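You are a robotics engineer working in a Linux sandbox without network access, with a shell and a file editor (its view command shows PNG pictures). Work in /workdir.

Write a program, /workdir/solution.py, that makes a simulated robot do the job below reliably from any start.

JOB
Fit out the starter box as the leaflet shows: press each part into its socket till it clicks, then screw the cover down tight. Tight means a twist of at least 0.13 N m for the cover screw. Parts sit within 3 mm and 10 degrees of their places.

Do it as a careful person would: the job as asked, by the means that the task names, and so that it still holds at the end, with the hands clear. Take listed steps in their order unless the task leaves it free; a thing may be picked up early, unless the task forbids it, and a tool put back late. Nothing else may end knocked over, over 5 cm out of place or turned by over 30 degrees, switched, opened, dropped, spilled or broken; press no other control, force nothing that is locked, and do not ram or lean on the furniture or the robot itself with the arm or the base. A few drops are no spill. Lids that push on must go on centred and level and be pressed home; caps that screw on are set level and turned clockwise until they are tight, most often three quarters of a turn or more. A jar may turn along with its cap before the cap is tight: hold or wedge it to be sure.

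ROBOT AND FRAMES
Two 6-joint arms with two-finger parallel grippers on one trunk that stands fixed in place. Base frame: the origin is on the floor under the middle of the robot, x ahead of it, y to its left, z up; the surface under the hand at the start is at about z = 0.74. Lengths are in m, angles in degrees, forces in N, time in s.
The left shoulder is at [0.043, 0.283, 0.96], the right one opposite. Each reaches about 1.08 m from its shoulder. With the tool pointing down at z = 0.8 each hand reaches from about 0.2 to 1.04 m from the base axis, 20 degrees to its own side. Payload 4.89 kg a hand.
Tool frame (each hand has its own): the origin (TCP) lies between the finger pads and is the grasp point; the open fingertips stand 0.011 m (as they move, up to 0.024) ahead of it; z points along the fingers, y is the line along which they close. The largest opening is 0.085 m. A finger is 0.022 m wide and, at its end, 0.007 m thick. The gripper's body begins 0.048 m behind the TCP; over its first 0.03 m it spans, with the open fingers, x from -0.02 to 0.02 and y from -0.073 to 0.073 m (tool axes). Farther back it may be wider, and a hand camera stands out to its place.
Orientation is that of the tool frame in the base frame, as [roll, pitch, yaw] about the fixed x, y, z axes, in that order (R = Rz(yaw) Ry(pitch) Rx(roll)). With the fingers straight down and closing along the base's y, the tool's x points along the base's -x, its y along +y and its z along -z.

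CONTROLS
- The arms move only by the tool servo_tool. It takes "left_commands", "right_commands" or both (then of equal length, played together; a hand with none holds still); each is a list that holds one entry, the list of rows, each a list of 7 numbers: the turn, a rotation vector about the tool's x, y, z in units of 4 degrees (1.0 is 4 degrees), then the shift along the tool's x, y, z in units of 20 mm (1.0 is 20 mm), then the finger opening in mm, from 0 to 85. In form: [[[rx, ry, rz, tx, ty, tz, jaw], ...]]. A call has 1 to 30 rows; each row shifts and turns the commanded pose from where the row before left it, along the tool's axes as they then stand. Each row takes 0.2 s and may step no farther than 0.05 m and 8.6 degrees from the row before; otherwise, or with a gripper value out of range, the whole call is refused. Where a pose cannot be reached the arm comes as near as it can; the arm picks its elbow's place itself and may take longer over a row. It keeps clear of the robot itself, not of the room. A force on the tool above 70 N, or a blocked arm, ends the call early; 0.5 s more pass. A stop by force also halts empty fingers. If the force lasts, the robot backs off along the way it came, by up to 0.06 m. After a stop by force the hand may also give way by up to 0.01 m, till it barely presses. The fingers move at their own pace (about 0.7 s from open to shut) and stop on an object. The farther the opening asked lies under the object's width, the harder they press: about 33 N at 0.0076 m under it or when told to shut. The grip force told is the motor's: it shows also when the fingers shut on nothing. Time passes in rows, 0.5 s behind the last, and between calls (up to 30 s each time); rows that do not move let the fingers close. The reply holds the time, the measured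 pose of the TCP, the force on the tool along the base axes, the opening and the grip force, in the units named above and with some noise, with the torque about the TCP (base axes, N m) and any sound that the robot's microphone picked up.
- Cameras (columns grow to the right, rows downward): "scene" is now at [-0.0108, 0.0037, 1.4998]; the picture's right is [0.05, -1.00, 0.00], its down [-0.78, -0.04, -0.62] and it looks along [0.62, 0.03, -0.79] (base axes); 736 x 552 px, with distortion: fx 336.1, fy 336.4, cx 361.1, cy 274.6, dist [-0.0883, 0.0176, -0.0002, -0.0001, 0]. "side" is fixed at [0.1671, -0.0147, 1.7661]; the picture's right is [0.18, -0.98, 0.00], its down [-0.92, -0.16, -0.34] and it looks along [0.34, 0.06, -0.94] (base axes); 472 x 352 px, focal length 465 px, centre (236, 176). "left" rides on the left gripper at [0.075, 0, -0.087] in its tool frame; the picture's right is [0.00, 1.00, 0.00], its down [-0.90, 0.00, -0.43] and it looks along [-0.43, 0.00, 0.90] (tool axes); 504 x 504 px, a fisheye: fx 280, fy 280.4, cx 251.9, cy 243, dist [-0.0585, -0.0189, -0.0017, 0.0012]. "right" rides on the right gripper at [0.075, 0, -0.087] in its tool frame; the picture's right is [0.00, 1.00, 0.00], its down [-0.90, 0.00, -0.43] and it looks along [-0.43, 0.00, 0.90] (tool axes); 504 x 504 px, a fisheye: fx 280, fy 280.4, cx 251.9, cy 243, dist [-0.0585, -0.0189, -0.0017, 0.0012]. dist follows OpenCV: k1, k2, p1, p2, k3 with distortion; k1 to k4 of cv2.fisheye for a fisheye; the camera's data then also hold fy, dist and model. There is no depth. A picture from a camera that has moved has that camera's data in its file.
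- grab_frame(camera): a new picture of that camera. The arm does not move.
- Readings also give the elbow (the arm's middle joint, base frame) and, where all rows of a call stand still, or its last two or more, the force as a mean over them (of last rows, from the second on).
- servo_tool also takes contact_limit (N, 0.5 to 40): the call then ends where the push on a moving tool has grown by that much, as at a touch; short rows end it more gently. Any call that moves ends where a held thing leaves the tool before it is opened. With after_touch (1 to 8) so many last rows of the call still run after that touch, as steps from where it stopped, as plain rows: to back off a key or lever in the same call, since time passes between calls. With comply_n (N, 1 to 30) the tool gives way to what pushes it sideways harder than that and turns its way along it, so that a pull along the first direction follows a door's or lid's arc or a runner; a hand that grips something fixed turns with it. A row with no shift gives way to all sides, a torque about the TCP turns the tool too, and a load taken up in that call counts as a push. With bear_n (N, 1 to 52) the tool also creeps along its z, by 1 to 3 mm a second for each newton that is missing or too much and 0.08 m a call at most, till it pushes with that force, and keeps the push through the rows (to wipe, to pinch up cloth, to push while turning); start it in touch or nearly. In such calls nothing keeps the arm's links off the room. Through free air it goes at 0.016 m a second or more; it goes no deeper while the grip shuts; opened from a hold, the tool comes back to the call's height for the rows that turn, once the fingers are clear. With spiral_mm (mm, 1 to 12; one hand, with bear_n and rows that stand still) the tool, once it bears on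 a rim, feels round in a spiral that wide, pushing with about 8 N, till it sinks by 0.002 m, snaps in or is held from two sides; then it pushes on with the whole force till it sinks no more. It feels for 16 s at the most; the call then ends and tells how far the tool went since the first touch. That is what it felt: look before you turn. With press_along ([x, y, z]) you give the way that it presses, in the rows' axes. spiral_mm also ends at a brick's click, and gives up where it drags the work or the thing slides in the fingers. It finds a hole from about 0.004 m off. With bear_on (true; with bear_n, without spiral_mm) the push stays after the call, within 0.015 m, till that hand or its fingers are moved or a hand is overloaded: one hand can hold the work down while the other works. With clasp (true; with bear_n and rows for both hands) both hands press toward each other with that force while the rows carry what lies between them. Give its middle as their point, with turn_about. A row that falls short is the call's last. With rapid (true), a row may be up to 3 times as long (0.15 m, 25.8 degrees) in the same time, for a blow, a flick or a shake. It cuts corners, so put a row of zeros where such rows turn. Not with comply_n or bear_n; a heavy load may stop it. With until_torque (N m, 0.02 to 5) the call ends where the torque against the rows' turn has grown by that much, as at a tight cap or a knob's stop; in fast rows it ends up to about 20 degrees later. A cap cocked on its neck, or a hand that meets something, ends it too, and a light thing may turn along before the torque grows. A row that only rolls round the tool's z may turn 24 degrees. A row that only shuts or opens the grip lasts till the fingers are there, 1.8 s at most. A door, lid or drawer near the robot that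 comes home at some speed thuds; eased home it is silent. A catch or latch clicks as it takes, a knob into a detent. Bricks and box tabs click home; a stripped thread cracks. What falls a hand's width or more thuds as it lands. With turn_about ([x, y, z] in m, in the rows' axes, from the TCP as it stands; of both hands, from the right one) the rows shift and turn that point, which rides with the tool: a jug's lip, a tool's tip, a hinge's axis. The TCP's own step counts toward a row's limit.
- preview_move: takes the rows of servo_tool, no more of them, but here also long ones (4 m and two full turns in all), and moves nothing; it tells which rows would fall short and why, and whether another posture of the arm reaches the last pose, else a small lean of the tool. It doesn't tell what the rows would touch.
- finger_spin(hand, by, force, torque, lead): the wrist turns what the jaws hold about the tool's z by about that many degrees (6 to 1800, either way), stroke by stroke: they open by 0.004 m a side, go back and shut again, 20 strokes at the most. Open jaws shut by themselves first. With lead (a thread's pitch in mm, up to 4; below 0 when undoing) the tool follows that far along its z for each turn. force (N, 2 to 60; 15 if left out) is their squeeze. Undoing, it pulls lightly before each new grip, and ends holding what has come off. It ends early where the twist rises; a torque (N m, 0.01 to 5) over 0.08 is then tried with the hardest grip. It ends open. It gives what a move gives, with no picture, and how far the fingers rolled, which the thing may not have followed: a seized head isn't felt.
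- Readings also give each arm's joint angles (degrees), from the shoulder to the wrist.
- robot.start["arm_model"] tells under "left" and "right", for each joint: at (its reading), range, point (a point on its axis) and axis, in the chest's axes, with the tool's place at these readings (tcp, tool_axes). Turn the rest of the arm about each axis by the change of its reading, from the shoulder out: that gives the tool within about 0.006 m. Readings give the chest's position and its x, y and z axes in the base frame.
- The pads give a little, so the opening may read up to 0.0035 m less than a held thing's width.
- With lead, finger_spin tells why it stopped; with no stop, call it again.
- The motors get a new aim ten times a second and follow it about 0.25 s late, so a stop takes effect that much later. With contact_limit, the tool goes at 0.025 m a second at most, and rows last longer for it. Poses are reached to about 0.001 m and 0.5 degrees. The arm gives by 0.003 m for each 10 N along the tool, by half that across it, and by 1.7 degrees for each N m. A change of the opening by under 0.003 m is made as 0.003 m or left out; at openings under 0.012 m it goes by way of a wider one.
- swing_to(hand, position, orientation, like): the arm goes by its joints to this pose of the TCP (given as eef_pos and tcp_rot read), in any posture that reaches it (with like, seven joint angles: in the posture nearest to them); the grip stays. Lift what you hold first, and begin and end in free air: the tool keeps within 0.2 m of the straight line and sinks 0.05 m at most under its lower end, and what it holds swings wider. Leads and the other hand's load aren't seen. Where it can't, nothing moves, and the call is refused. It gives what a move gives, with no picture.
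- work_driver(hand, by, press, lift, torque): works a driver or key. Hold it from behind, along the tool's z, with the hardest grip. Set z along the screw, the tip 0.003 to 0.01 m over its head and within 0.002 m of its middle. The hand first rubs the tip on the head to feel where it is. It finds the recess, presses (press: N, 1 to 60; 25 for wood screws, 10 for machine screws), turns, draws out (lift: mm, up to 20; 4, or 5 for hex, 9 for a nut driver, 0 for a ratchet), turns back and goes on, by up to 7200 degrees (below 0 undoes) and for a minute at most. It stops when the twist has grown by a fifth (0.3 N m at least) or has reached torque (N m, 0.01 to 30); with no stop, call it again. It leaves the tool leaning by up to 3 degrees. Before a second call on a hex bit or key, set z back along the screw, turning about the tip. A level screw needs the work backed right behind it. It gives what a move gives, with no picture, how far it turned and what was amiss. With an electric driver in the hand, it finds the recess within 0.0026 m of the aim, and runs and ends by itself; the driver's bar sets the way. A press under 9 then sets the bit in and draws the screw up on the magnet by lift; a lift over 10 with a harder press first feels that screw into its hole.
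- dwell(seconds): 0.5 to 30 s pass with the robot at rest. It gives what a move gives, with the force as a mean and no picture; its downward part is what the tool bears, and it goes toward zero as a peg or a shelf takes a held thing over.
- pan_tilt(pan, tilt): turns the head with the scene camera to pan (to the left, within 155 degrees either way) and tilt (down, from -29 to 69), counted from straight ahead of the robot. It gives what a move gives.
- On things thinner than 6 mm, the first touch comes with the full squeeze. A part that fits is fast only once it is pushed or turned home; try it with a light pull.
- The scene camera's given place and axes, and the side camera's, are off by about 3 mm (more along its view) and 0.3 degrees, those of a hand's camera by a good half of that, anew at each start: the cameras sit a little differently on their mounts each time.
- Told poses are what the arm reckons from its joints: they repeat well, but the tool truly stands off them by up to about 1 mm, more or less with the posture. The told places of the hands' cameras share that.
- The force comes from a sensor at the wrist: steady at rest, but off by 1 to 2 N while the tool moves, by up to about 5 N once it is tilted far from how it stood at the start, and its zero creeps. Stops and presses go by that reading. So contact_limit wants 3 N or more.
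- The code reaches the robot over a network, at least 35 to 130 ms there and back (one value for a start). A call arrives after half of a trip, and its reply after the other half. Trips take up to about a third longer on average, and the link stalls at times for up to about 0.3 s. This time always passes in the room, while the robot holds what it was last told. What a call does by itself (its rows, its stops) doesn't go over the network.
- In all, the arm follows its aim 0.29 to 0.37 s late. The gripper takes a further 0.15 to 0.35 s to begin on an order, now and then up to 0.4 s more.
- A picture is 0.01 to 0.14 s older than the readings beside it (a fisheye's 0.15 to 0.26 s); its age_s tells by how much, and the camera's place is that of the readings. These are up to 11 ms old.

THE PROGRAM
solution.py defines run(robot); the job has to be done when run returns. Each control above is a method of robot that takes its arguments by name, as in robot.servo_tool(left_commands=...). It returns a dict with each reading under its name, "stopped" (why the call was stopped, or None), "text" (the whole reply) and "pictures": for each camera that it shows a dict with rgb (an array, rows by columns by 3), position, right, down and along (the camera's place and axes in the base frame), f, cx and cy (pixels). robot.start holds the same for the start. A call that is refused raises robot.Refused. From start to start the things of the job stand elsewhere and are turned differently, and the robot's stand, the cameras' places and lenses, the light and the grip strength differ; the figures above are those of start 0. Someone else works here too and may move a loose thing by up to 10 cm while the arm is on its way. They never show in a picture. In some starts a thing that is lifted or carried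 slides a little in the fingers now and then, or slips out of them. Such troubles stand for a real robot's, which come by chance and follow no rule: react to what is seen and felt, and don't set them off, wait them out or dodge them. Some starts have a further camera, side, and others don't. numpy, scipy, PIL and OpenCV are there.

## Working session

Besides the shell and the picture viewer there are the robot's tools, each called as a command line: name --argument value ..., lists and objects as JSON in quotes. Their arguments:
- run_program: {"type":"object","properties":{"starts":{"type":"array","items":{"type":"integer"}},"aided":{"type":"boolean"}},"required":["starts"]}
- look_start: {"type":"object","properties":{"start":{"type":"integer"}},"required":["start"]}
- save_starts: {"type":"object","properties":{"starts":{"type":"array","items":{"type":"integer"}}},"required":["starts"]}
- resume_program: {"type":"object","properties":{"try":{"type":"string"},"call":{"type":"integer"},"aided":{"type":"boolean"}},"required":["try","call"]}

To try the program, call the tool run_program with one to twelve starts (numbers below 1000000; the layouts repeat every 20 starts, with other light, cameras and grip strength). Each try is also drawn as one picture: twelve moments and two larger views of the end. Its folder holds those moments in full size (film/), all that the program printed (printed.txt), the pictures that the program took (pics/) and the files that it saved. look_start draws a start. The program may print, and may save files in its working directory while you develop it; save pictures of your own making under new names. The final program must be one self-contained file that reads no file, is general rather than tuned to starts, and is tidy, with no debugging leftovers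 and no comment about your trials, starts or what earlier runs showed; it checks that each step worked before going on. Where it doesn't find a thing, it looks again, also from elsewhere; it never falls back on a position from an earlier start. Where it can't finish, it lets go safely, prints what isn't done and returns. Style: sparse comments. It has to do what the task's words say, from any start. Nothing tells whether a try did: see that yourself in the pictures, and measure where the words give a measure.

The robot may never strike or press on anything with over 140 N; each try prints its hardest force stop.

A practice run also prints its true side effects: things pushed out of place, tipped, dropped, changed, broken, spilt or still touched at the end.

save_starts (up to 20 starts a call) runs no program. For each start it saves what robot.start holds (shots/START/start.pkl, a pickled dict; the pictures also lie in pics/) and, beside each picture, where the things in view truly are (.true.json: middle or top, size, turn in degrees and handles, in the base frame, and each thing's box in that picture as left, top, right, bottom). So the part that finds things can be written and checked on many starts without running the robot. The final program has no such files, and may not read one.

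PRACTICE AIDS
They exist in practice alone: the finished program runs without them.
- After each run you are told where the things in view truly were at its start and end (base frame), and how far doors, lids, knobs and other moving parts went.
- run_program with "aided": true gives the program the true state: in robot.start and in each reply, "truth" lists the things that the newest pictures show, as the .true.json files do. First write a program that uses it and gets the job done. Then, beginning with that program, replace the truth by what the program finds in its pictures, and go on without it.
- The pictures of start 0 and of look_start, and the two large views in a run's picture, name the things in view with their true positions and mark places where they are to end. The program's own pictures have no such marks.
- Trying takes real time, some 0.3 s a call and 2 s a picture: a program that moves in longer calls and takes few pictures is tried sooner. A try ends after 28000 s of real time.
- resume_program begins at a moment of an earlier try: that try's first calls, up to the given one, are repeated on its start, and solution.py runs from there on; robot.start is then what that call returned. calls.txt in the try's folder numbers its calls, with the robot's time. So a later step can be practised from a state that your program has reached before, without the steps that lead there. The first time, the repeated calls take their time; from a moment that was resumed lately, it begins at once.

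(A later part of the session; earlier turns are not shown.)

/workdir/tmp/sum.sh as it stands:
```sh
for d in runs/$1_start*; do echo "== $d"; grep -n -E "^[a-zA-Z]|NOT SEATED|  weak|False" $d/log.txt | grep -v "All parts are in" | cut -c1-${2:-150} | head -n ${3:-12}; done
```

run_program --starts '[10,11,12,13,14,15,16,17]' --aided true

```text
start 10: the program did not end by itself; ended at 135 s after 45 calls; force stops 0; side effects: none; picture: runs/015_start10/film.png
truly, at the start (base frame, m): starter cover middle [0.57, 0.29, 0.798], turned 0.0 degrees; start capacitor middle [0.713, -0.305, 0.757], turned 6.0 degrees; air switch middle [0.648, -0.113, 0.771], turned -45.0 degrees; start relay middle [0.627, -0.353, 0.756], turned -74.0 degrees; surge module middle [0.577, -0.337, 0.749], turned 73.0 degrees; overload breaker middle [0.72, -0.236, 0.748], turned -7.0 degrees; red jumper middle [0.479, -0.163, 0.764], turned 82.0 degrees; yellow jumper middle [0.46, -0.224, 0.764], turned 63.0 degrees; green jumper middle [0.425, -0.121, 0.747], turned 5.0 degrees; cartridge fuse middle [0.57, -0.217, 0.768], turned 0.0 degrees; cartridge fuse middle [0.57, -0.271, 0.768], turned 0.0 degrees; cover screw middle [0.498, 0.192, 0.772], turned -90.0 degrees; cover screw middle [0.498, -0.11, 0.772], turned -90.0 degrees; starter base middle [0.545, 0.045, 0.793], turned -90.0 degrees; starter kit board middle [0.57, 0.045, 0.755], turned -90.0 degrees; shop towel middle [0.646, -0.482, 0.756], its own corners [[0.672, -0.504, 0.741], [0.706, -0.415, 0.772], [0.666, -0.375, 0.741], [0.547, -0.589, 0.741]], 27% lying open
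truly, at the end (base frame, m): starter cover middle [0.57, 0.29, 0.798], turned 0.0 degrees; start capacitor middle [0.713, -0.305, 0.757], turned 6.0 degrees; air switch middle [0.648, -0.113, 0.771], turned -45.0 degrees; start relay middle [0.627, -0.353, 0.756], turned -74.0 degrees; surge module middle [0.577, -0.337, 0.749], turned 73.0 degrees; overload breaker middle [0.72, -0.236, 0.748], turned -7.0 degrees; red jumper middle [0.479, -0.163, 0.764], turned 82.0 degrees; yellow jumper middle [0.46, -0.224, 0.764], turned 63.0 degrees; green jumper middle [0.425, -0.121, 0.747], turned 5.0 degrees; cartridge fuse middle [0.57, -0.217, 0.768], turned 0.0 degrees; cartridge fuse middle [0.57, -0.271, 0.768], turned 0.0 degrees; cover screw middle [0.498, 0.192, 0.772], turned -90.0 degrees; cover screw middle [0.498, -0.11, 0.772], turned -90.0 degrees; shop towel middle [0.646, -0.482, 0.756], its own corners [[0.672, -0.504, 0.741], [0.706, -0.415, 0.772], [0.666, -0.375, 0.741], [0.547, -0.589, 0.741]], 27% lying open; crumpled work shirt middle [0.629, 0.532, 0.786], its own corners (two of the hem, then the upper outer ends) [[0.586, 0.434, 0.742], [0.604, 0.465, 0.741], [0.668, 0.435, 0.771], [0.654, 0.436, 0.744]], the middle of its top edge [0.65, 0.59, 0.819], 13% lying open; starter base middle [0.545, 0.045, 0.793], turned -90.0 degrees

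start 11: the program ran to its end; ended at 2929 s after 984 calls; force stops 0; side effects: none; picture: runs/015_start11/film.png
truly, at the start (base frame, m): starter cover middle [0.57, 0.29, 0.798], turned 0.0 degrees; start capacitor middle [0.666, -0.046, 0.774], turned -167.0 degrees; air switch middle [0.642, -0.11, 0.771], turned 17.0 degrees; start relay middle [0.685, -0.252, 0.768], turned 19.0 degrees; surge module middle [0.665, 0.046, 0.766], turned 122.0 degrees; overload breaker middle [0.636, -0.188, 0.765], turned -173.0 degrees; red jumper middle [0.436, -0.231, 0.747], turned 105.0 degrees; yellow jumper middle [0.413, -0.125, 0.747], turned 61.0 degrees; green jumper middle [0.515, -0.315, 0.752], turned -104.0 degrees; cartridge fuse middle [0.57, -0.217, 0.768], turned 0.0 degrees; cartridge fuse middle [0.57, -0.271, 0.768], turned 0.0 degrees; cover screw middle [0.498, 0.192, 0.772], turned -90.0 degrees; cover screw middle [0.498, -0.11, 0.772], turned -90.0 degrees; starter base middle [0.545, 0.045, 0.793], turned -90.0 degrees; starter kit board middle [0.57, 0.045, 0.755], turned -90.0 degrees; shop towel middle [0.646, -0.483, 0.756], its own corners [[0.672, -0.504, 0.741], [0.706, -0.416, 0.772], [0.666, -0.375, 0.741], [0.547, -0.589, 0.741]], 27% lying open
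truly, at the end (base frame, m): starter cover middle [0.546, 0.044, 0.812], turned -90.0 degrees; start capacitor middle [0.576, 0.109, 0.795], turned 60.0 degrees; air switch middle [0.569, 0.055, 0.784], turned -91.0 degrees; start relay middle [0.574, 0.007, 0.787], turned -90.0 degrees; surge module middle [0.576, -0.029, 0.79], turned -90.0 degrees; overload breaker middle [0.513, -0.032, 0.788], turned 89.0 degrees; red jumper middle [0.512, 0.055, 0.781], turned 90.0 degrees; yellow jumper middle [0.512, 0.027, 0.781], turned 90.0 degrees; green jumper middle [0.512, -0.001, 0.781], turned 90.0 degrees; cartridge fuse middle [0.502, 0.103, 0.78], turned 90.0 degrees; cartridge fuse middle [0.531, 0.103, 0.78], turned 90.0 degrees; cover screw middle [0.546, 0.143, 0.834], turned -166.0 degrees; cover screw middle [0.546, -0.053, 0.834], turned -104.0 degrees; crumpled work shirt middle [0.629, 0.532, 0.786], its own corners (two of the hem, then the upper outer ends) [[0.586, 0.433, 0.742], [0.605, 0.465, 0.741], [0.669, 0.435, 0.771], [0.655, 0.436, 0.744]], the middle of its top edge [0.65, 0.59, 0.819], 13% lying open; shop towel middle [0.646, -0.483, 0.756], its own corners [[0.672, -0.504, 0.741], [0.706, -0.416, 0.772], [0.666, -0.375, 0.741], [0.547, -0.589, 0.741]], 27% lying open
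seated xxxxxxxxxxxxx

start 12: the program ran to its end; ended at 2703 s after 929 calls; force stops 0; side effects: none; picture: runs/015_start12/film.png
truly, at the start (base frame, m): starter cover middle [0.57, 0.19, 0.798], turned 0.0 degrees; start capacitor middle [0.64, -0.215, 0.783], turned -90.0 degrees; air switch middle [0.662, -0.292, 0.771], turned -92.0 degrees; start relay middle [0.712, -0.339, 0.751], turned -170.0 degrees; surge module middle [0.722, -0.4, 0.749], turned -118.0 degrees; overload breaker middle [0.564, -0.289, 0.765], turned -171.0 degrees; red jumper middle [0.476, -0.288, 0.764], turned 106.0 degrees; yellow jumper middle [0.409, -0.173, 0.747], turned -139.0 degrees; green jumper middle [0.4, -0.309, 0.747], turned 137.0 degrees; cartridge fuse middle [0.57, -0.317, 0.768], turned 0.0 degrees; cartridge fuse middle [0.57, -0.371, 0.768], turned 0.0 degrees; cover screw middle [0.498, 0.092, 0.772], turned -90.0 degrees; cover screw middle [0.498, -0.21, 0.772], turned -90.0 degrees; starter base middle [0.545, -0.055, 0.793], turned -90.0 degrees; shop towel middle [0.646, -0.582, 0.756], its own corners [[0.672, -0.604, 0.741], [0.706, -0.515, 0.772], [0.666, -0.475, 0.741], [0.548, -0.689, 0.741]], 27% lying open; starter kit board middle [0.57, -0.055, 0.755], turned -90.0 degrees
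truly, at the end (base frame, m): starter cover middle [0.545, -0.055, 0.812], turned 90.0 degrees; start capacitor middle [0.575, 0.009, 0.795], turned 80.0 degrees; air switch middle [0.569, -0.045, 0.784], turned -89.0 degrees; start relay middle [0.573, -0.093, 0.787], turned -90.0 degrees; surge module middle [0.575, -0.129, 0.79], turned -90.0 degrees; overload breaker middle [0.512, -0.132, 0.788], turned 90.0 degrees; red jumper middle [0.511, -0.045, 0.781], turned 90.0 degrees; yellow jumper middle [0.511, -0.073, 0.781], turned -89.0 degrees; green jumper middle [0.511, -0.101, 0.781], turned 90.0 degrees; cartridge fuse middle [0.501, 0.003, 0.78], turned -90.0 degrees; cartridge fuse middle [0.53, 0.003, 0.78], turned 90.0 degrees; cover screw middle [0.545, 0.043, 0.834], turned 81.0 degrees; cover screw middle [0.545, -0.153, 0.834], turned 31.0 degrees; crumpled work shirt middle [0.629, 0.432, 0.786], its own corners (two of the hem, then the upper outer ends) [[0.586, 0.334, 0.742], [0.605, 0.365, 0.741], [0.668, 0.335, 0.771], [0.654, 0.336, 0.744]], the middle of its top edge [0.65, 0.49, 0.819], 13% lying open; shop towel middle [0.646, -0.582, 0.756], its own corners [[0.672, -0.604, 0.741], [0.706, -0.515, 0.772], [0.666, -0.475, 0.741], [0.548, -0.689, 0.741]], 27% lying open
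seated xxxxxxxxxxxxx

start 13: the program ran to its end; ended at 2363 s after 904 calls; force stops 0; side effects: none; picture: runs/015_start13/film.png
truly, at the start (base frame, m): starter cover middle [0.67, 0.34, 0.798], turned 0.0 degrees; start capacitor middle [0.658, -0.111, 0.774], turned 8.0 degrees; air switch middle [0.807, -0.18, 0.762], turned -104.0 degrees; start relay middle [0.779, -0.306, 0.751], turned 108.0 degrees; surge module middle [0.748, 0.038, 0.766], turned -108.0 degrees; overload breaker middle [0.755, -0.015, 0.765], turned 170.0 degrees; red jumper middle [0.518, -0.058, 0.747], turned -78.0 degrees; yellow jumper middle [0.529, -0.15, 0.752], turned 178.0 degrees; green jumper middle [0.508, -0.16, 0.747], turned 7.0 degrees; cartridge fuse middle [0.67, -0.167, 0.768], turned 0.0 degrees; cartridge fuse middle [0.67, -0.221, 0.768], turned 0.0 degrees; cover screw middle [0.598, 0.242, 0.772], turned -90.0 degrees; cover screw middle [0.598, -0.06, 0.772], turned -90.0 degrees; starter base middle [0.645, 0.095, 0.793], turned -90.0 degrees; starter kit board middle [0.67, 0.095, 0.755], turned -90.0 degrees; shop towel middle [0.746, -0.433, 0.756], its own corners [[0.772, -0.454, 0.741], [0.806, -0.366, 0.772], [0.766, -0.325, 0.741], [0.647, -0.539, 0.741]], 27% lying open
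truly, at the end (base frame, m): starter cover middle [0.67, 0.34, 0.798], turned 0.0 degrees; start capacitor middle [0.675, 0.159, 0.795], turned -68.0 degrees; air switch middle [0.67, 0.106, 0.784], turned -89.0 degrees; start relay middle [0.47, -0.026, 0.751], turned 58.0 degrees; surge module middle [0.748, 0.038, 0.766], turned -119.0 degrees; overload breaker middle [0.612, 0.019, 0.788], turned -90.0 degrees; red jumper middle [0.611, 0.106, 0.781], turned 90.0 degrees; yellow jumper middle [0.611, 0.078, 0.781], turned -90.0 degrees; green jumper middle [0.611, 0.05, 0.781], turned 91.0 degrees; cartridge fuse middle [0.601, 0.154, 0.78], turned -90.0 degrees; cartridge fuse middle [0.63, 0.154, 0.78], turned -90.0 degrees; cover screw middle [0.598, 0.242, 0.772], turned -90.0 degrees; cover screw middle [0.598, -0.06, 0.772], turned -90.0 degrees
seated xxxxxxxx-----

start 14: the program did not end by itself; ended at 136 s after 45 calls; force stops 0; side effects: none; picture: runs/015_start14/film.png
truly, at the start (base frame, m): starter cover middle [0.62, 0.24, 0.798], turned 0.0 degrees; start capacitor middle [0.762, -0.251, 0.766], turned 4.0 degrees; air switch middle [0.609, -0.172, 0.771], turned 95.0 degrees; start relay middle [0.691, -0.382, 0.751], turned 2.0 degrees; surge module middle [0.764, -0.299, 0.756], turned 11.0 degrees; overload breaker middle [0.627, -0.381, 0.748], turned 110.0 degrees; red jumper middle [0.521, -0.345, 0.764], turned -113.0 degrees; yellow jumper middle [0.5, -0.307, 0.764], turned 179.0 degrees; green jumper middle [0.529, -0.21, 0.764], turned 169.0 degrees; cartridge fuse middle [0.62, -0.267, 0.768], turned 0.0 degrees; cartridge fuse middle [0.62, -0.321, 0.768], turned 0.0 degrees; cover screw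 middle [0.548, 0.142, 0.772], turned -90.0 degrees; cover screw middle [0.548, -0.16, 0.772], turned -90.0 degrees; starter base middle [0.595, -0.005, 0.793], turned -90.0 degrees; starter kit board middle [0.62, -0.005, 0.755], turned -90.0 degrees; starter box leaflet middle [0.897, -0.001, 0.873], turned -89.0 degrees
truly, at the end (base frame, m): starter cover middle [0.62, 0.24, 0.798], turned 0.0 degrees; start capacitor middle [0.762, -0.251, 0.766], turned 4.0 degrees; air switch middle [0.609, -0.172, 0.771], turned 95.0 degrees; start relay middle [0.691, -0.382, 0.751], turned 2.0 degrees; surge module middle [0.764, -0.299, 0.756], turned 11.0 degrees; overload breaker middle [0.627, -0.381, 0.748], turned 110.0 degrees; red jumper middle [0.521, -0.345, 0.764], turned -113.0 degrees; yellow jumper middle [0.5, -0.307, 0.764], turned 179.0 degrees; green jumper middle [0.529, -0.21, 0.764], turned 169.0 degrees; cartridge fuse middle [0.62, -0.267, 0.768], turned 0.0 degrees; cartridge fuse middle [0.62, -0.321, 0.768], turned 0.0 degrees; cover screw middle [0.548, 0.142, 0.772], turned -90.0 degrees; cover screw middle [0.548, -0.16, 0.772], turned -90.0 degrees; shop towel middle [0.696, -0.532, 0.756], its own corners [[0.722, -0.554, 0.741], [0.756, -0.465, 0.772], [0.716, -0.425, 0.741], [0.598, -0.639, 0.741]], 27% lying open; starter base middle [0.595, -0.005, 0.793], turned -90.0 degrees; starter kit board middle [0.62, -0.005, 0.755], turned -90.0 degrees

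start 15: the program ran to its end; ended at 3388 s after 1238 calls; force stops 0; side effects: none; picture: runs/015_start15/film.png
truly, at the start (base frame, m): starter cover middle [0.62, 0.24, 0.798], turned 0.0 degrees; start capacitor middle [0.688, -0.237, 0.774], turned -166.0 degrees; air switch middle [0.656, -0.392, 0.755], turned 89.0 degrees; start relay middle [0.682, -0.289, 0.768], turned -76.0 degrees; surge module middle [0.754, -0.347, 0.758], turned -3.0 degrees; overload breaker middle [0.702, -0.109, 0.765], turned 156.0 degrees; red jumper middle [0.457, -0.35, 0.747], turned -41.0 degrees; yellow jumper middle [0.486, -0.26, 0.747], turned 101.0 degrees; green jumper middle [0.56, -0.203, 0.764], turned -82.0 degrees; cartridge fuse middle [0.62, -0.267, 0.768], turned 0.0 degrees; cartridge fuse middle [0.62, -0.321, 0.768], turned 0.0 degrees; cover screw middle [0.548, 0.142, 0.772], turned -90.0 degrees; cover screw middle [0.548, -0.16, 0.772], turned -90.0 degrees; shop towel middle [0.696, -0.532, 0.756], its own corners [[0.722, -0.554, 0.741], [0.756, -0.465, 0.772], [0.716, -0.425, 0.741], [0.598, -0.639, 0.741]], 27% lying open; starter base middle [0.595, -0.005, 0.793], turned -90.0 degrees; starter kit board middle [0.62, -0.005, 0.755], turned -90.0 degrees
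truly, at the end (base frame, m): starter cover middle [0.62, 0.241, 0.798], turned 0.0 degrees; start capacitor middle [0.419, -0.126, 0.766], turned 38.0 degrees; air switch middle [0.626, 0.005, 0.789], turned -89.0 degrees; start relay middle [0.682, -0.289, 0.768], turned -76.0 degrees; surge module middle [0.756, -0.347, 0.757], turned -2.0 degrees; overload breaker middle [0.569, -0.082, 0.79], turned -90.0 degrees; red jumper middle [0.569, 0.005, 0.784], turned 90.0 degrees; yellow jumper middle [0.569, -0.023, 0.783], turned -89.0 degrees; green jumper middle [0.569, -0.051, 0.783], turned -90.0 degrees; cartridge fuse middle [0.559, 0.053, 0.781], turned 90.0 degrees; cartridge fuse middle [0.588, 0.053, 0.783], turned 90.0 degrees; cover screw middle [0.548, 0.143, 0.772], turned -92.0 degrees; cover screw middle [0.548, -0.16, 0.772], turned -90.0 degrees; crumpled work shirt middle [0.679, 0.482, 0.786], its own corners (two of the hem, then the upper outer ends) [[0.636, 0.384, 0.742], [0.654, 0.415, 0.741], [0.718, 0.385, 0.771], [0.704, 0.386, 0.744]], the middle of its top edge [0.7, 0.54, 0.819], 13% lying open
seated xxxxxxx------

start 16: the program ran to its end; ended at 3124 s after 1106 calls; force stops 0; side effects: none; picture: runs/015_start16/film.png
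truly, at the start (base frame, m): starter cover middle [0.57, 0.29, 0.798], turned 0.0 degrees; start capacitor middle [0.646, -0.148, 0.774], turned 175.0 degrees; air switch middle [0.716, -0.257, 0.755], turned -27.0 degrees; start relay middle [0.712, -0.327, 0.751], turned 45.0 degrees; surge module middle [0.636, -0.09, 0.766], turned 45.0 degrees; overload breaker middle [0.565, -0.34, 0.748], turned -66.0 degrees; red jumper middle [0.49, -0.238, 0.764], turned 18.0 degrees; yellow jumper middle [0.408, -0.149, 0.747], turned -57.0 degrees; green jumper middle [0.426, -0.04, 0.747], turned 91.0 degrees; cartridge fuse middle [0.57, -0.217, 0.768], turned 0.0 degrees; cartridge fuse middle [0.57, -0.271, 0.768], turned 0.0 degrees; cover screw middle [0.498, 0.192, 0.772], turned -90.0 degrees; cover screw middle [0.498, -0.11, 0.772], turned -90.0 degrees; shop towel middle [0.646, -0.482, 0.756], its own corners [[0.672, -0.504, 0.741], [0.706, -0.415, 0.772], [0.666, -0.375, 0.741], [0.547, -0.589, 0.741]], 27% lying open; starter base middle [0.545, 0.045, 0.793], turned -90.0 degrees; starter kit board middle [0.57, 0.045, 0.755], turned -90.0 degrees
truly, at the end (base frame, m): starter cover middle [0.544, 0.045, 0.812], turned 90.0 degrees; start capacitor middle [0.574, 0.109, 0.795], turned -113.0 degrees; air switch middle [0.568, 0.055, 0.784], turned -91.0 degrees; start relay middle [0.572, 0.007, 0.787], turned -91.0 degrees; surge module middle [0.574, -0.029, 0.79], turned -90.0 degrees; overload breaker middle [0.511, -0.032, 0.788], turned 90.0 degrees; red jumper middle [0.51, 0.055, 0.781], turned 90.0 degrees; yellow jumper middle [0.51, 0.027, 0.781], turned 90.0 degrees; green jumper middle [0.51, -0.001, 0.781], turned -90.0 degrees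; cartridge fuse middle [0.5, 0.103, 0.78], turned -90.0 degrees; cartridge fuse middle [0.529, 0.103, 0.78], turned 90.0 degrees; cover screw middle [0.544, 0.143, 0.834], turned -174.0 degrees; cover screw middle [0.543, -0.053, 0.834], turned 60.0 degrees; crumpled work shirt middle [0.629, 0.532, 0.786], its own corners (two of the hem, then the upper outer ends) [[0.586, 0.434, 0.742], [0.604, 0.465, 0.741], [0.668, 0.435, 0.771], [0.654, 0.436, 0.744]], the middle of its top edge [0.65, 0.59, 0.819], 13% lying open; shop towel middle [0.646, -0.482, 0.756], its own corners [[0.672, -0.504, 0.741], [0.706, -0.415, 0.772], [0.666, -0.375, 0.741], [0.547, -0.589, 0.741]], 27% lying open
seated xxxxxxxxxxxxx

start 17: the simulator could not run this start; take another
```

```bash
cd /workdir; ls runs/015_start10 runs/015_start14 runs/015_start17; for k in 10 14; do tail -n 5 runs/015_start$k/printed.txt; cat runs/015_start$k/log.txt; tail -n 3 runs/015_start$k/calls.txt | cut -c1-200; done; free -m; bash tmp/sum.sh 015 170 24
```

```text
runs/015_start10:
calls.txt
film
film.png
log.txt
pics
printed.txt
solution.py

runs/015_start14:
calls.txt
film
film.png
log.txt
pics
printed.txt
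solution.py

runs/015_start17:
log.txt
pics
printed.txt
solution.py
  t26 #4 find_base [544.7  45.  756.5] mount [-0.3 -0.8  3.6] [array([545.,  45., 793.])] (7s)
  t49 #8 identify cover n4 True q0.49 ev0.00 [ 25.6 244.8  71.1] up[-0.  0.  1.] err[-0.2  0.1 -1.4] tilt 1/0 (20s)
  t92 #12 find_base [545.6  45.5 756.1] mount [-0.6  0.8 -2.4] [array([545.,  45., 793.])] (7s)
43 130.3 s grab_frame
44 135.0 s servo_tool
45 135.1 s grab_frame
  t27 #4 find_base [596.7  -4.  757.5] mount [-0.5  1.  -3.4] [array([595.,  -5., 793.])] (7s)
  t50 #8 identify cover n4 True q0.34 ev0.00 [ 22.8 243.8  74.6] up[ 0. -0.  1.] err[ 0.2 -1.7  3.1] tilt 3/0 (21s)
  t94 #12 find_base [595.5  -5.6 756.4] mount [ 0.4 -0.5 -0.8] [array([595.,  -5., 793.])] (7s)
43 131.6 s grab_frame
44 136.3 s servo_tool
45 136.4 s grab_frame
               total        used        free      shared  buff/cache   available
Mem:            3984         349        3405          13         459        3635
Swap:              0           0           0
== runs/015_start10
== runs/015_start11
9:fuse: it slipped out of the fingers
43:green jumper: it slipped out of the fingers
112:  t1508 #124 install NOT SEATED (0s)
141:relay: it slipped out of the fingers
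== runs/015_start12
14:fuse: it slipped out of the fingers
51:yellow jumper: it slipped out of the fingers
113:relay: stopped in row 4 (right hand): the held thing left the tool; the commanded pose is now the measured one
114:relay: it slipped out of the fingers
147:SLID surge module [ 0.3 -0.4 -4. ] 2.6
== runs/015_start13
2:  t50 #8 identify cover n4 False q0.24 ev0.00 none (20s)
69:breaker: the grip missed
167:Traceback (most recent call last):
178:Stopped: the relay could not be put in
179:Not done: relay, surge module, cover, screw, screw
== runs/015_start14
== runs/015_start15
52:yellow jumper: it slipped out of the fingers
78:red jumper: it slipped out of the fingers
96:breaker: it slipped out of the fingers
98:  t1243 #120 identify breaker n4 False q0.19 ev0.00 none (1s)
99:  t1259 #124 identify breaker n4 False q0.06 ev0.00 none (8s)
100:  t1293 #128 identify breaker n4 False q0.14 ev0.00 none (9s)
102:  t1354 #136 identify breaker n4 False q0.08 ev0.00 none (1s)
104:  t1412 #144 identify breaker n4 False q0.12 ev0.00 none (1s)
105:  t1438 #148 identify breaker n4 False q0.16 ev0.00 none (9s)
106:  t1472 #152 identify breaker n4 False q0.24 ev0.00 none (9s)
107:  t1505 #156 identify breaker n4 False q0.23 ev0.00 none (7s)
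108:  t1537 #160 identify breaker n4 False q0.06 ev0.00 none (8s)
109:  t1566 #163 identify breaker n3 False q0.11 ev0.00 none (6s)
111:  t1622 #171 identify breaker n4 False q0.09 ev0.00 none (1s)
112:  t1650 #175 identify breaker n4 False q0.16 ev0.00 none (9s)
113:  t1684 #179 identify breaker n4 False q0.22 ev0.00 none (10s)
115:  t1745 #187 identify breaker n4 False q0.13 ev0.00 none (1s)
116:breaker: it could not be made out
117:  t1765 #191 identify breaker n4 False q0.27 ev0.00 none (9s)
118:  t1799 #195 identify breaker n4 False q0.26 ev0.00 none (10s)
119:  t1833 #199 identify breaker n4 False q0.04 ev0.00 none (7s)
126:breaker: it slipped out of the fingers
127:  t1967 #216 identify breaker n4 False q0.05 ev0.00 none (9s)
128:  t1999 #220 identify breaker n4 False q0.05 ev0.00 none (9s)
== runs/015_start16
28:green jumper: it slipped out of the fingers
34:green jumper: it slipped out of the fingers
56:yellow jumper: it slipped out of the fingers
74:  t994 #91 identify red jumper n4 False q0.02 ev0.00 none (1s)
124:relay: it slipped out of the fingers
154:relay: it slipped out of the fingers
164:relay: it slipped out of the fingers
== runs/015_start17
```

```bash
cd /workdir; dmesg 2>/dev/null | tail -n 3; cat /sys/fs/cgroup/memory.events /sys/fs/cgroup/memory.peak 2>/dev/null; cat runs/015_start17/printed.txt | tail -n 3; cat runs/015_start17/log.txt | cut -c1-150; sed -n '88,260p' runs/015_start15/log.txt | cut -c1-175
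```

```text
  t25 #4 find_base [595.5  -4.3 757.4] mount [-0.8 -0.9  3.9] [array([595.,  -5., 793.])] (7s)
  t48 #8 identify cover n4 True q0.58 ev0.00 [ 25.  244.9  71. ] up[-0.  0.  1.] err[ 0.2  0.8 -0.6] tilt 0/0 (20s)
  t91 #12 find_base [595.6  -5.2 757.6] mount [ 0.1  0.1 -2.3] [array([595.,  -5., 793.])] (7s)
  t1108 #106 identify breaker n4 True q0.67 ev5.03 [ 105.8 -108.4    8.2] up[ 0. -1. -0.] err[-1.2  0.4  0.2] tilt 90/90 (1s)
  t1108 #106 choose w30 merit 18.0 tilt 30>60 up[0. 0. 1.] hold[ 0.  -1.3  0.8] room 4.0 6.0 (1s)
  t1126 #107 grip right w30.0 (0s)
      t1145 r [-174.8  -96.2   10.7] F[-2.2 -1.2  1.5] w30.0 | stopped in row 10 (right hand): TOUCH; the commanded pose no | 
  t1172 #111 identify breaker n4 True q0.60 ev10.13 [-175.7 -119.2   -1.9] up[ 0. -0.  1.] err[-0.2  0.3  0.2] tilt 0/0 (1s)
  t1172 #111 choose w16 merit 10.6 tilt 0>0 up[0. 0. 1.] hold[0.  0.  7.5] room 6.0 4.5 (0s)
  t1194 #112 grip right w15.9 (0s)
      t1199 r [  9.9 -77.7 137.9] F[-0.2  0.1  0.6] w0.0 | stopped in row 14 (right hand): the held thing left the tool | 
breaker: it slipped out of the fingers
  t1221 #116 identify breaker n4 True q0.51 ev9.65 [ -2.5 -82.6  32.2] up[0.9 0.  0.5] err[-0.7  0.1  0.3] tilt 59/59 (1s)
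  t1243 #120 identify breaker n4 False q0.19 ev0.00 none (1s)
  t1259 #124 identify breaker n4 False q0.06 ev0.00 none (8s)
  t1293 #128 identify breaker n4 False q0.14 ev0.00 none (9s)
  t1326 #132 identify breaker n4 True q0.00 ev-0.11 [ -27.4 -125.1   39.4] up[ 0.7 -0.5 -0.5] err[-25.8 -41.3   3.3] tilt 122/59 (6s)
  t1354 #136 identify breaker n4 False q0.08 ev0.00 none (1s)
  t1372 #140 identify breaker n4 True q0.15 ev-0.59 [185.5  70.7  30.7] up[-0.9 -0.3  0.4] err[180.1 153.6  -1.6] tilt 67/59 (10s)
  t1412 #144 identify breaker n4 False q0.12 ev0.00 none (1s)
  t1438 #148 identify breaker n4 False q0.16 ev0.00 none (9s)
  t1472 #152 identify breaker n4 False q0.24 ev0.00 none (9s)
  t1505 #156 identify breaker n4 False q0.23 ev0.00 none (7s)
  t1537 #160 identify breaker n4 False q0.06 ev0.00 none (8s)
  t1566 #163 identify breaker n3 False q0.11 ev0.00 none (6s)
  t1596 #167 identify breaker n4 True q0.09 ev0.18 [192.6 135.   53.6] up[-0.7  0.7 -0.1] err[190.5 213.9  19.4] tilt 95/59 (8s)
  t1622 #171 identify breaker n4 False q0.09 ev0.00 none (1s)
  t1650 #175 identify breaker n4 False q0.16 ev0.00 none (9s)
  t1684 #179 identify breaker n4 False q0.22 ev0.00 none (10s)
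  t1720 #183 identify breaker n4 True q0.00 ev-0.18 [ -19.5 -118.2   55.4] up[ 0.4  0.6 -0.7] err[-18.4 -34.2  18.7] tilt 132/59 (7s)
  t1745 #187 identify breaker n4 False q0.13 ev0.00 none (1s)
breaker: it could not be made out
  t1765 #191 identify breaker n4 False q0.27 ev0.00 none (9s)
  t1799 #195 identify breaker n4 False q0.26 ev0.00 none (10s)
  t1833 #199 identify breaker n4 False q0.04 ev0.00 none (7s)
  t1865 #203 identify breaker n4 True q0.07 ev-0.82 [-19.2 -87.   56.1] up[ 0.9 -0.3  0.2] err[-20.8  -8.2  23. ] tilt 78/59 (8s)
  t1896 #207 identify breaker n4 True q0.46 ev-0.48 [ -2.5 -82.9  32.5] up[-0.5 -0.  -0.9] err[-2.1 -0.3 -4.9] tilt 150/59 (1s)
  t1916 #211 identify breaker n4 True q0.43 ev-0.42 [ -2.3 -82.8  32.6] up[-0.5  0.  -0.9] err[-1.8 -0.1 -4.8] tilt 149/59 (1s)
  t1916 #211 choose w16 merit 4.8 tilt 61>60 up[1. 0. 0.] hold[ 8.6  0.  -8.9] room 1.3 6.0 (1s)
  t1941 #212 grip right w15.9 (0s)
      t1945 r [-36.  -82.9 263.3] F[-0.6 -2.1  1.7] w0.0 | stopped in row 11 (right hand): the held thing left the tool | thud
breaker: it slipped out of the fingers
  t1967 #216 identify breaker n4 False q0.05 ev0.00 none (9s)
  t1999 #220 identify breaker n4 False q0.05 ev0.00 none (9s)
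  t2032 #224 identify breaker n4 False q0.04 ev0.00 none (7s)
  t2067 #228 identify breaker n4 False q0.07 ev0.00 none (7s)
  t2095 #231 identify breaker n3 False q0.04 ev0.00 none (5s)
  t2123 #235 identify breaker n4 True q0.60 ev7.53 [-41.3 145.8  42.9] up[-0.  0.  1.] err[-0.1  0.4 -1.1] tilt 0/0 (1s)
  t2144 #239 identify breaker n4 True q0.51 ev10.13 [-41.1 145.7  43.1] up[-0.  0.  1.] err[ 0.1  0.3 -0.8] tilt 0/0 (1s)
  t2144 #239 choose w16 merit 13.5 tilt 0>0 up[0. 0. 1.] hold[0.  0.  7.5] room 6.0 4.5 (0s)
  t2162 #240 grip left w15.9 (0s)
  t2169 #241 follow_base [ 0.9 -0.8  0. ] | ['[-78.8 -77.3 106.5] up[ 0. -0.  1.] err[ 0.6 -0.6 -0.4] tilt 0/1'] (0s)
      t2181 l [-31.8 -77.6  64.8] F[0.1 0.2 2.3] w15.9 | stopped in row 10 (left hand): TOUCH; the commanded pose now | 
  t2181 #241 bring_in high 6.7 (0s)
      t2186 l [-32.  -77.8  57.1] F[-1.2  0.   2.6] w15.9 | stopped in row 6 (left hand): it sank and bears again, or is | snap
  t2188 #241 install SEATED (0s)
  t2219 #245 identify air switch n4 True q0.54 ev8.18 [  54.  -387.2   -3.1] up[ 0. -0.  1.] err[-1.2  0.3 -1.1] tilt 0/0 (4s)
  t2219 #245 choose w40 merit 6.6 tilt 0>0 up[0. 0. 1.] hold[ 0.  0. -3.] room 0.9 1.0 (0s)
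  t2243 #246 grip right w39.6 (0s)
  t2257 #247 follow_base [-0.2  0.2  0. ] | ['[ -6.5  32.1 106. ] up[-0.  0.  1.] err[0.7 0.8 4. ] tilt 0/5'] (0s)
      t2268 r [31.1  9.7 58.1] F[ 0.  -0.8  1. ] w37.7 | stopped in row 9 (right hand): TOUCH; the commanded pose now | 
  t2268 #247 bring_in high 12.4 (0s)
      t2280 r [34.6 10.1 51.9] F[-0.2 -0.5  1.6] w37.7 | stopped in row 6 (right hand): it sank and bears again, or i | 
      t2297 r [34.3  9.2 50. ] F[-4.2 -1.9 21.9] w35.5 |  | snap
air switch: the arm fell short :: time: 2301.9 left_eef_pos: [0.3612, 0.4395, 1.0505] left_tcp_rot: [179.9, -0.4, -180.0] left_wrist_force: [-0.3, 0.7, 1.1] left_mean force: [
      t2304 r [34.9 11.  92.1] F[-0.6  0.3 -0.7] w35.5 |  | pop
      t2323 r [-174.5 -119.3   22.2] F[0.3 0.2 0.9] w35.5 | stopped in row 8 (right hand): TOUCH; the commanded pose now | 
  t2346 #251 identify air switch n4 True q0.64 ev9.77 [-174.8 -121.5   -3. ] up[0. 0. 1.] err[-1.   0.9 -1. ] tilt 0/0 (3s)
  t2346 #251 choose w40 merit 7.2 tilt 0>0 up[0. 0. 1.] hold[ 0.  0. -3.] room 6.0 1.0 (0s)
  t2367 #252 grip right w39.6 (0s)
  t2378 #253 follow_base [-0.2  0.2  0. ] | ['[ 73.3  22.7 105.6] up[-0. -0.  1.] err[ 0.6  0.4 -0.4] tilt 0/0'] (0s)
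      t2389 r [30.8 10.5 59.8] F[0.7 0.  0.6] w39.6 | stopped in row 7 (right hand): TOUCH; the commanded pose now | 
  t2389 #253 bring_in high 14.7 (0s)
      t2402 r [34.4 12.2 55.1] F[-0.3  0.2  1.4] w39.6 | stopped in row 6 (right hand): it sank and bears again, or i | 
air switch: the arm fell short :: time: 2410.1 left_eef_pos: [0.3611, 0.4395, 1.0506] left_tcp_rot: [179.9, -0.4, -180.0] left_wrist_force: [-1.0, 0.2, 0.7] left_mean force: [
      t2424 r [-174.7 -119.9   16.8] F[0.1 0.4 1.2] w39.6 | stopped in row 9 (right hand): TOUCH; the commanded pose now | 
  t2447 #257 identify air switch n4 True q0.61 ev9.70 [-175.6 -117.3   -3.1] up[0. 0. 1.] err[-0.9  0.1 -1.1] tilt 0/0 (4s)
  t2447 #257 choose w40 merit 7.9 tilt 0>0 up[0. 0. 1.] hold[ 0.  0. -3.] room 6.0 1.0 (0s)
  t2477 #258 grip right w39.6 (0s)
  t2487 #259 follow_base [-0.2  0.2  0. ] | ['[ 73.4  -1.1 107. ] up[ 0. -0.  1.] err[ 0.7 -0.3  0. ] tilt 0/0'] (0s)
      t2498 r [30.2 10.1 60.4] F[ 1.2 -0.9  1.3] w39.6 | stopped in row 8 (right hand): TOUCH; the commanded pose now | 
  t2498 #259 bring_in high 13.6 (0s)
      t2506 r [30.1 10.5 51.6] F[-1.5 -0.4  1.5] w39.6 | stopped in row 6 (right hand): it sank and bears again, or i | snap
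  t2509 #259 install SEATED (0s)
  t2532 #263 identify capacitor n4 True q0.53 ev2.08 [  89.8 -232.8   17. ] up[ 0. -1. -0.] err[-0.6  1.   0.1] tilt 90/90 (1s)
  t2532 #263 choose w34 merit 18.6 tilt 38>52 up[0. 0. 1.] hold[-0.3  5.9 -4.6] room 4.4 6.0 (2s)
  t2556 #264 grip right w33.3 (0s)
      t2574 r [-175.  -107.8   18.8] F[-2.  -0.9  0.8] w33.3 | stopped in row 9 (right hand): TOUCH; the commanded pose now | 
  t2600 #268 identify capacitor n4 True q0.40 ev4.43 [-175.4 -120.7    8.9] up[ 0. -0.  1.] err[ 0.1 -0.2 -0.1] tilt 0/0 (1s)
  t2600 #268 choose w34 merit 11.7 tilt 0>0 up[0. 0. 1.] hold[ 0.  0. -9.] room 6.0 6.0 (5s)
  t2635 #269 grip right w34.0 (0s)
      t2642 r [ 31.4 108.4 131.7] F[ 0.5 -0.5 -0.2] w33.3 |  | pop
  t2642 #270 follow_base [-0.2  0.2  0. ] | ['[ 31.4 108.4 117.8] up[0. 0. 1.] err[-0.4  9.1 23.8] tilt 0/24'] (0s)
      t2652 r [30.3 62.9 73.6] F[-0.8 -0.2 -1.1] w33.3 | stopped in row 3 (right hand): TOUCH; the commanded pose now | 
  t2652 #270 bring_in high 21.7 (0s)
  t2678 #270 install NOT SEATED (0s)
  t2697 #274 identify capacitor n4 True q0.27 ev3.81 [41.2 76.2 43.9] up[-0.5 -0.8  0.4] err[-0.6 -0.1  0.9] tilt 63/63 (2s)
  t2697 #274 choose w34 merit 17.5 tilt 14>60 up[0. 0. 1.] hold[ 1.7  6.1 -7.1] room 4.6 6.0 (5s)
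  t2720 #275 grip right w33.7 (0s)
      t2732 r [-174.6 -134.4   12.7] F[ 1.1 -0.4  1.3] w33.7 | stopped in row 10 (right hand): TOUCH; the commanded pose no | 
  t2758 #279 identify capacitor n4 True q0.39 ev3.95 [-175.  -119.7    8.9] up[ 0. -0.  1.] err[-0.5 -0.2 -0.1] tilt 0/0 (1s)
  t2758 #279 choose w34 merit 11.7 tilt 0>0 up[0. 0. 1.] hold[ 0.  0. -9.] room 6.0 6.0 (5s)
capacitor: it has been moved
  t2796 #284 identify capacitor n4 True q0.39 ev4.05 [-175.2 -119.7    9. ] up[-0. -0.  1.] err[-0.7 -0.2  0. ] tilt 0/0 (1s)
  t2796 #284 choose w34 merit 12.8 tilt 0>0 up[0. 0. 1.] hold[ 0.  0. -9.] room 6.0 6.0 (5s)
capacitor: it has been moved
  t2834 #289 identify capacitor n4 True q0.35 ev3.78 [-175.2 -119.6    8.5] up[ 0. -0.  1.] err[-0.7 -0.1 -0.5] tilt 0/0 (1s)
  t2834 #289 choose w34 merit 13.8 tilt 0>0 up[0. 0. 1.] hold[ 1.5 -2.6 -9. ] room 6.0 5.1 (5s)
  t2861 #290 grip right w34.0 (0s)
  t2870 #291 follow_base [-0.2  0.2  0. ] | ['[ 68.9  42.1 118.4] up[ 0. -0.  1.] err[-0.8  0.9 -0.6] tilt 0/0'] (0s)
      t2881 r [27.8 65.3 67.6] F[-0.2 -0.1  0.4] w34.0 | stopped in row 8 (right hand): TOUCH; the commanded pose now | 
  t2881 #291 bring_in high 14.1 (0s)
  t2906 #291 install NOT SEATED (0s)
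  t2926 #295 identify capacitor n4 True q0.31 ev2.31 [48.5 61.2 43.5] up[-0.   0.9  0.4] err[-1.2  0.9  0.6] tilt 65/65 (2s)
  t2926 #295 choose w34 merit 20.9 tilt 27>38 up[0. 0. 1.] hold[ 0.4 -8.4 -1.1] room 6.0 6.0 (3s)
  t2955 #296 grip right w34.0 (0s)
      t2969 r [-174.5 -115.1   27. ] F[-2.3  0.1  0. ] w33.7 | stopped in row 10 (right hand): TOUCH; the commanded pose no | 
  t2994 #300 identify capacitor n4 True q0.37 ev4.27 [-175.  -120.2    8.9] up[-0. -0.  1.] err[-0.6  0.3 -0.1] tilt 0/0 (1s)
  t2994 #300 choose w34 merit 14.3 tilt 0>0 up[0. 0. 1.] hold[ 5.8 -1.6 -9. ] room 6.0 4.8 (5s)
capacitor: it has been moved
  t3023 #305 identify capacitor n4 True q0.34 ev5.24 [-175.1 -120.1    8.5] up[-0.  0.  1.] err[-0.6  0.4 -0.5] tilt 0/0 (1s)
  t3023 #305 choose w34 merit 14.7 tilt 0>0 up[0. 0. 1.] hold[-1.5 -2.6 -9. ] room 6.0 5.1 (5s)
  t3047 #306 grip right w33.7 (0s)
  t3065 #307 follow_base [-0.2  0.2  0. ] | ['[ -8.7  86.6 118.7] up[ 0. -0.  1.] err[-0.4  0.3  0.7] tilt 0/1'] (0s)
      t3076 r [27.9 65.7 67.5] F[-0.2 -0.1  1.1] w33.7 | stopped in row 7 (right hand): TOUCH; the commanded pose now | 
  t3076 #307 bring_in high 15.5 (0s)
  t3101 #307 install NOT SEATED (0s)
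  t3121 #311 identify capacitor n4 True q0.31 ev3.96 [26.8 64.3 52.6] up[0.1 0.  1. ] err[-0.9  1.  -0.3] tilt 4/3 (2s)
  t3121 #311 choose w34 merit 14.6 tilt 4>0 up[0. 0. 1.] hold[ 3.  -0.  -4.5] room 6.0 4.7 (4s)
  t3156 #312 grip right w33.7 (0s)
  t3159 #313 follow_base [-0.2  0.2  0. ] | ['[-14.8  64.5 118.9] up[-0. -0.  1.] err[-0.5  0.2 -0.1] tilt 0/1'] (0s)
      t3169 r [34.4 64.2 71. ] F[0.4 0.2 0.5] w33.7 | stopped in row 7 (right hand): TOUCH; the commanded pose now | 
  t3169 #313 bring_in high 14.8 (0s)
  t3195 #313 install NOT SEATED (0s)
  t3216 #317 identify capacitor n4 True q0.31 ev2.68 [48.1 65.9 43.9] up[ 0.6 -0.7  0.5] err[-0.7  0.6  0.9] tilt 63/63 (2s)
  t3216 #317 choose w34 merit 22.8 tilt 11>53 up[0. 0. 1.] hold[-6.2  7.3  0.2] room 6.0 6.0 (3s)
  t3242 #318 grip right w33.7 (0s)
      t3257 r [-175.4 -111.5   23.7] F[-2.8 -0.2  0.5] w33.7 | stopped in row 10 (right hand): TOUCH; the commanded pose no | 
  t3280 #322 identify capacitor n4 True q0.37 ev4.04 [-175.8 -121.4    8.2] up[-0. -0.  1.] err[-0.3  0.1 -0.8] tilt 0/0 (1s)
  t3280 #322 choose w34 merit 15.1 tilt 0>0 up[0. 0. 1.] hold[ 0.  0. -3.] room 6.0 4.6 (4s)
capacitor: it has been moved
  t3326 #327 identify capacitor n4 True q0.34 ev4.26 [-175.6 -121.3    8.6] up[-0. -0.  1.] err[-0.2  0.2 -0.3] tilt 0/0 (1s)
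  t3326 #327 choose w34 merit 16.5 tilt 0>0 up[0. 0. 1.] hold[ 0.  0. -9.] room 6.0 6.0 (5s)
capacitor: it has been moved
  t3362 #332 identify capacitor n4 True q0.37 ev4.16 [-175.6 -121.3    8.7] up[-0.  0.  1.] err[-0.2  0.2 -0.2] tilt 0/0 (1s)
  t3362 #332 choose w34 merit 17.7 tilt 0>0 up[0. 0. 1.] hold[-2.1 -2.1 -9. ] room 6.0 5.1 (4s)
capacitor: it has been moved
Traceback (most recent call last):
  File "solution.py", line 1539, in work
    try: _work(self)
         ~~~~~^^^^^^
  File "solution.py", line 1448, in work
    self.fit_in(part)
    ~~~~~~~~~~~^^^^^^
  File "solution.py", line 1430, in fit_in
    raise Setback(f'the {part.name} could not be put in')
<run_path>.Setback: the capacitor could not be put in

Stopped: the capacitor could not be put in
Not done: capacitor, relay, surge module, cover, screw, screw
```

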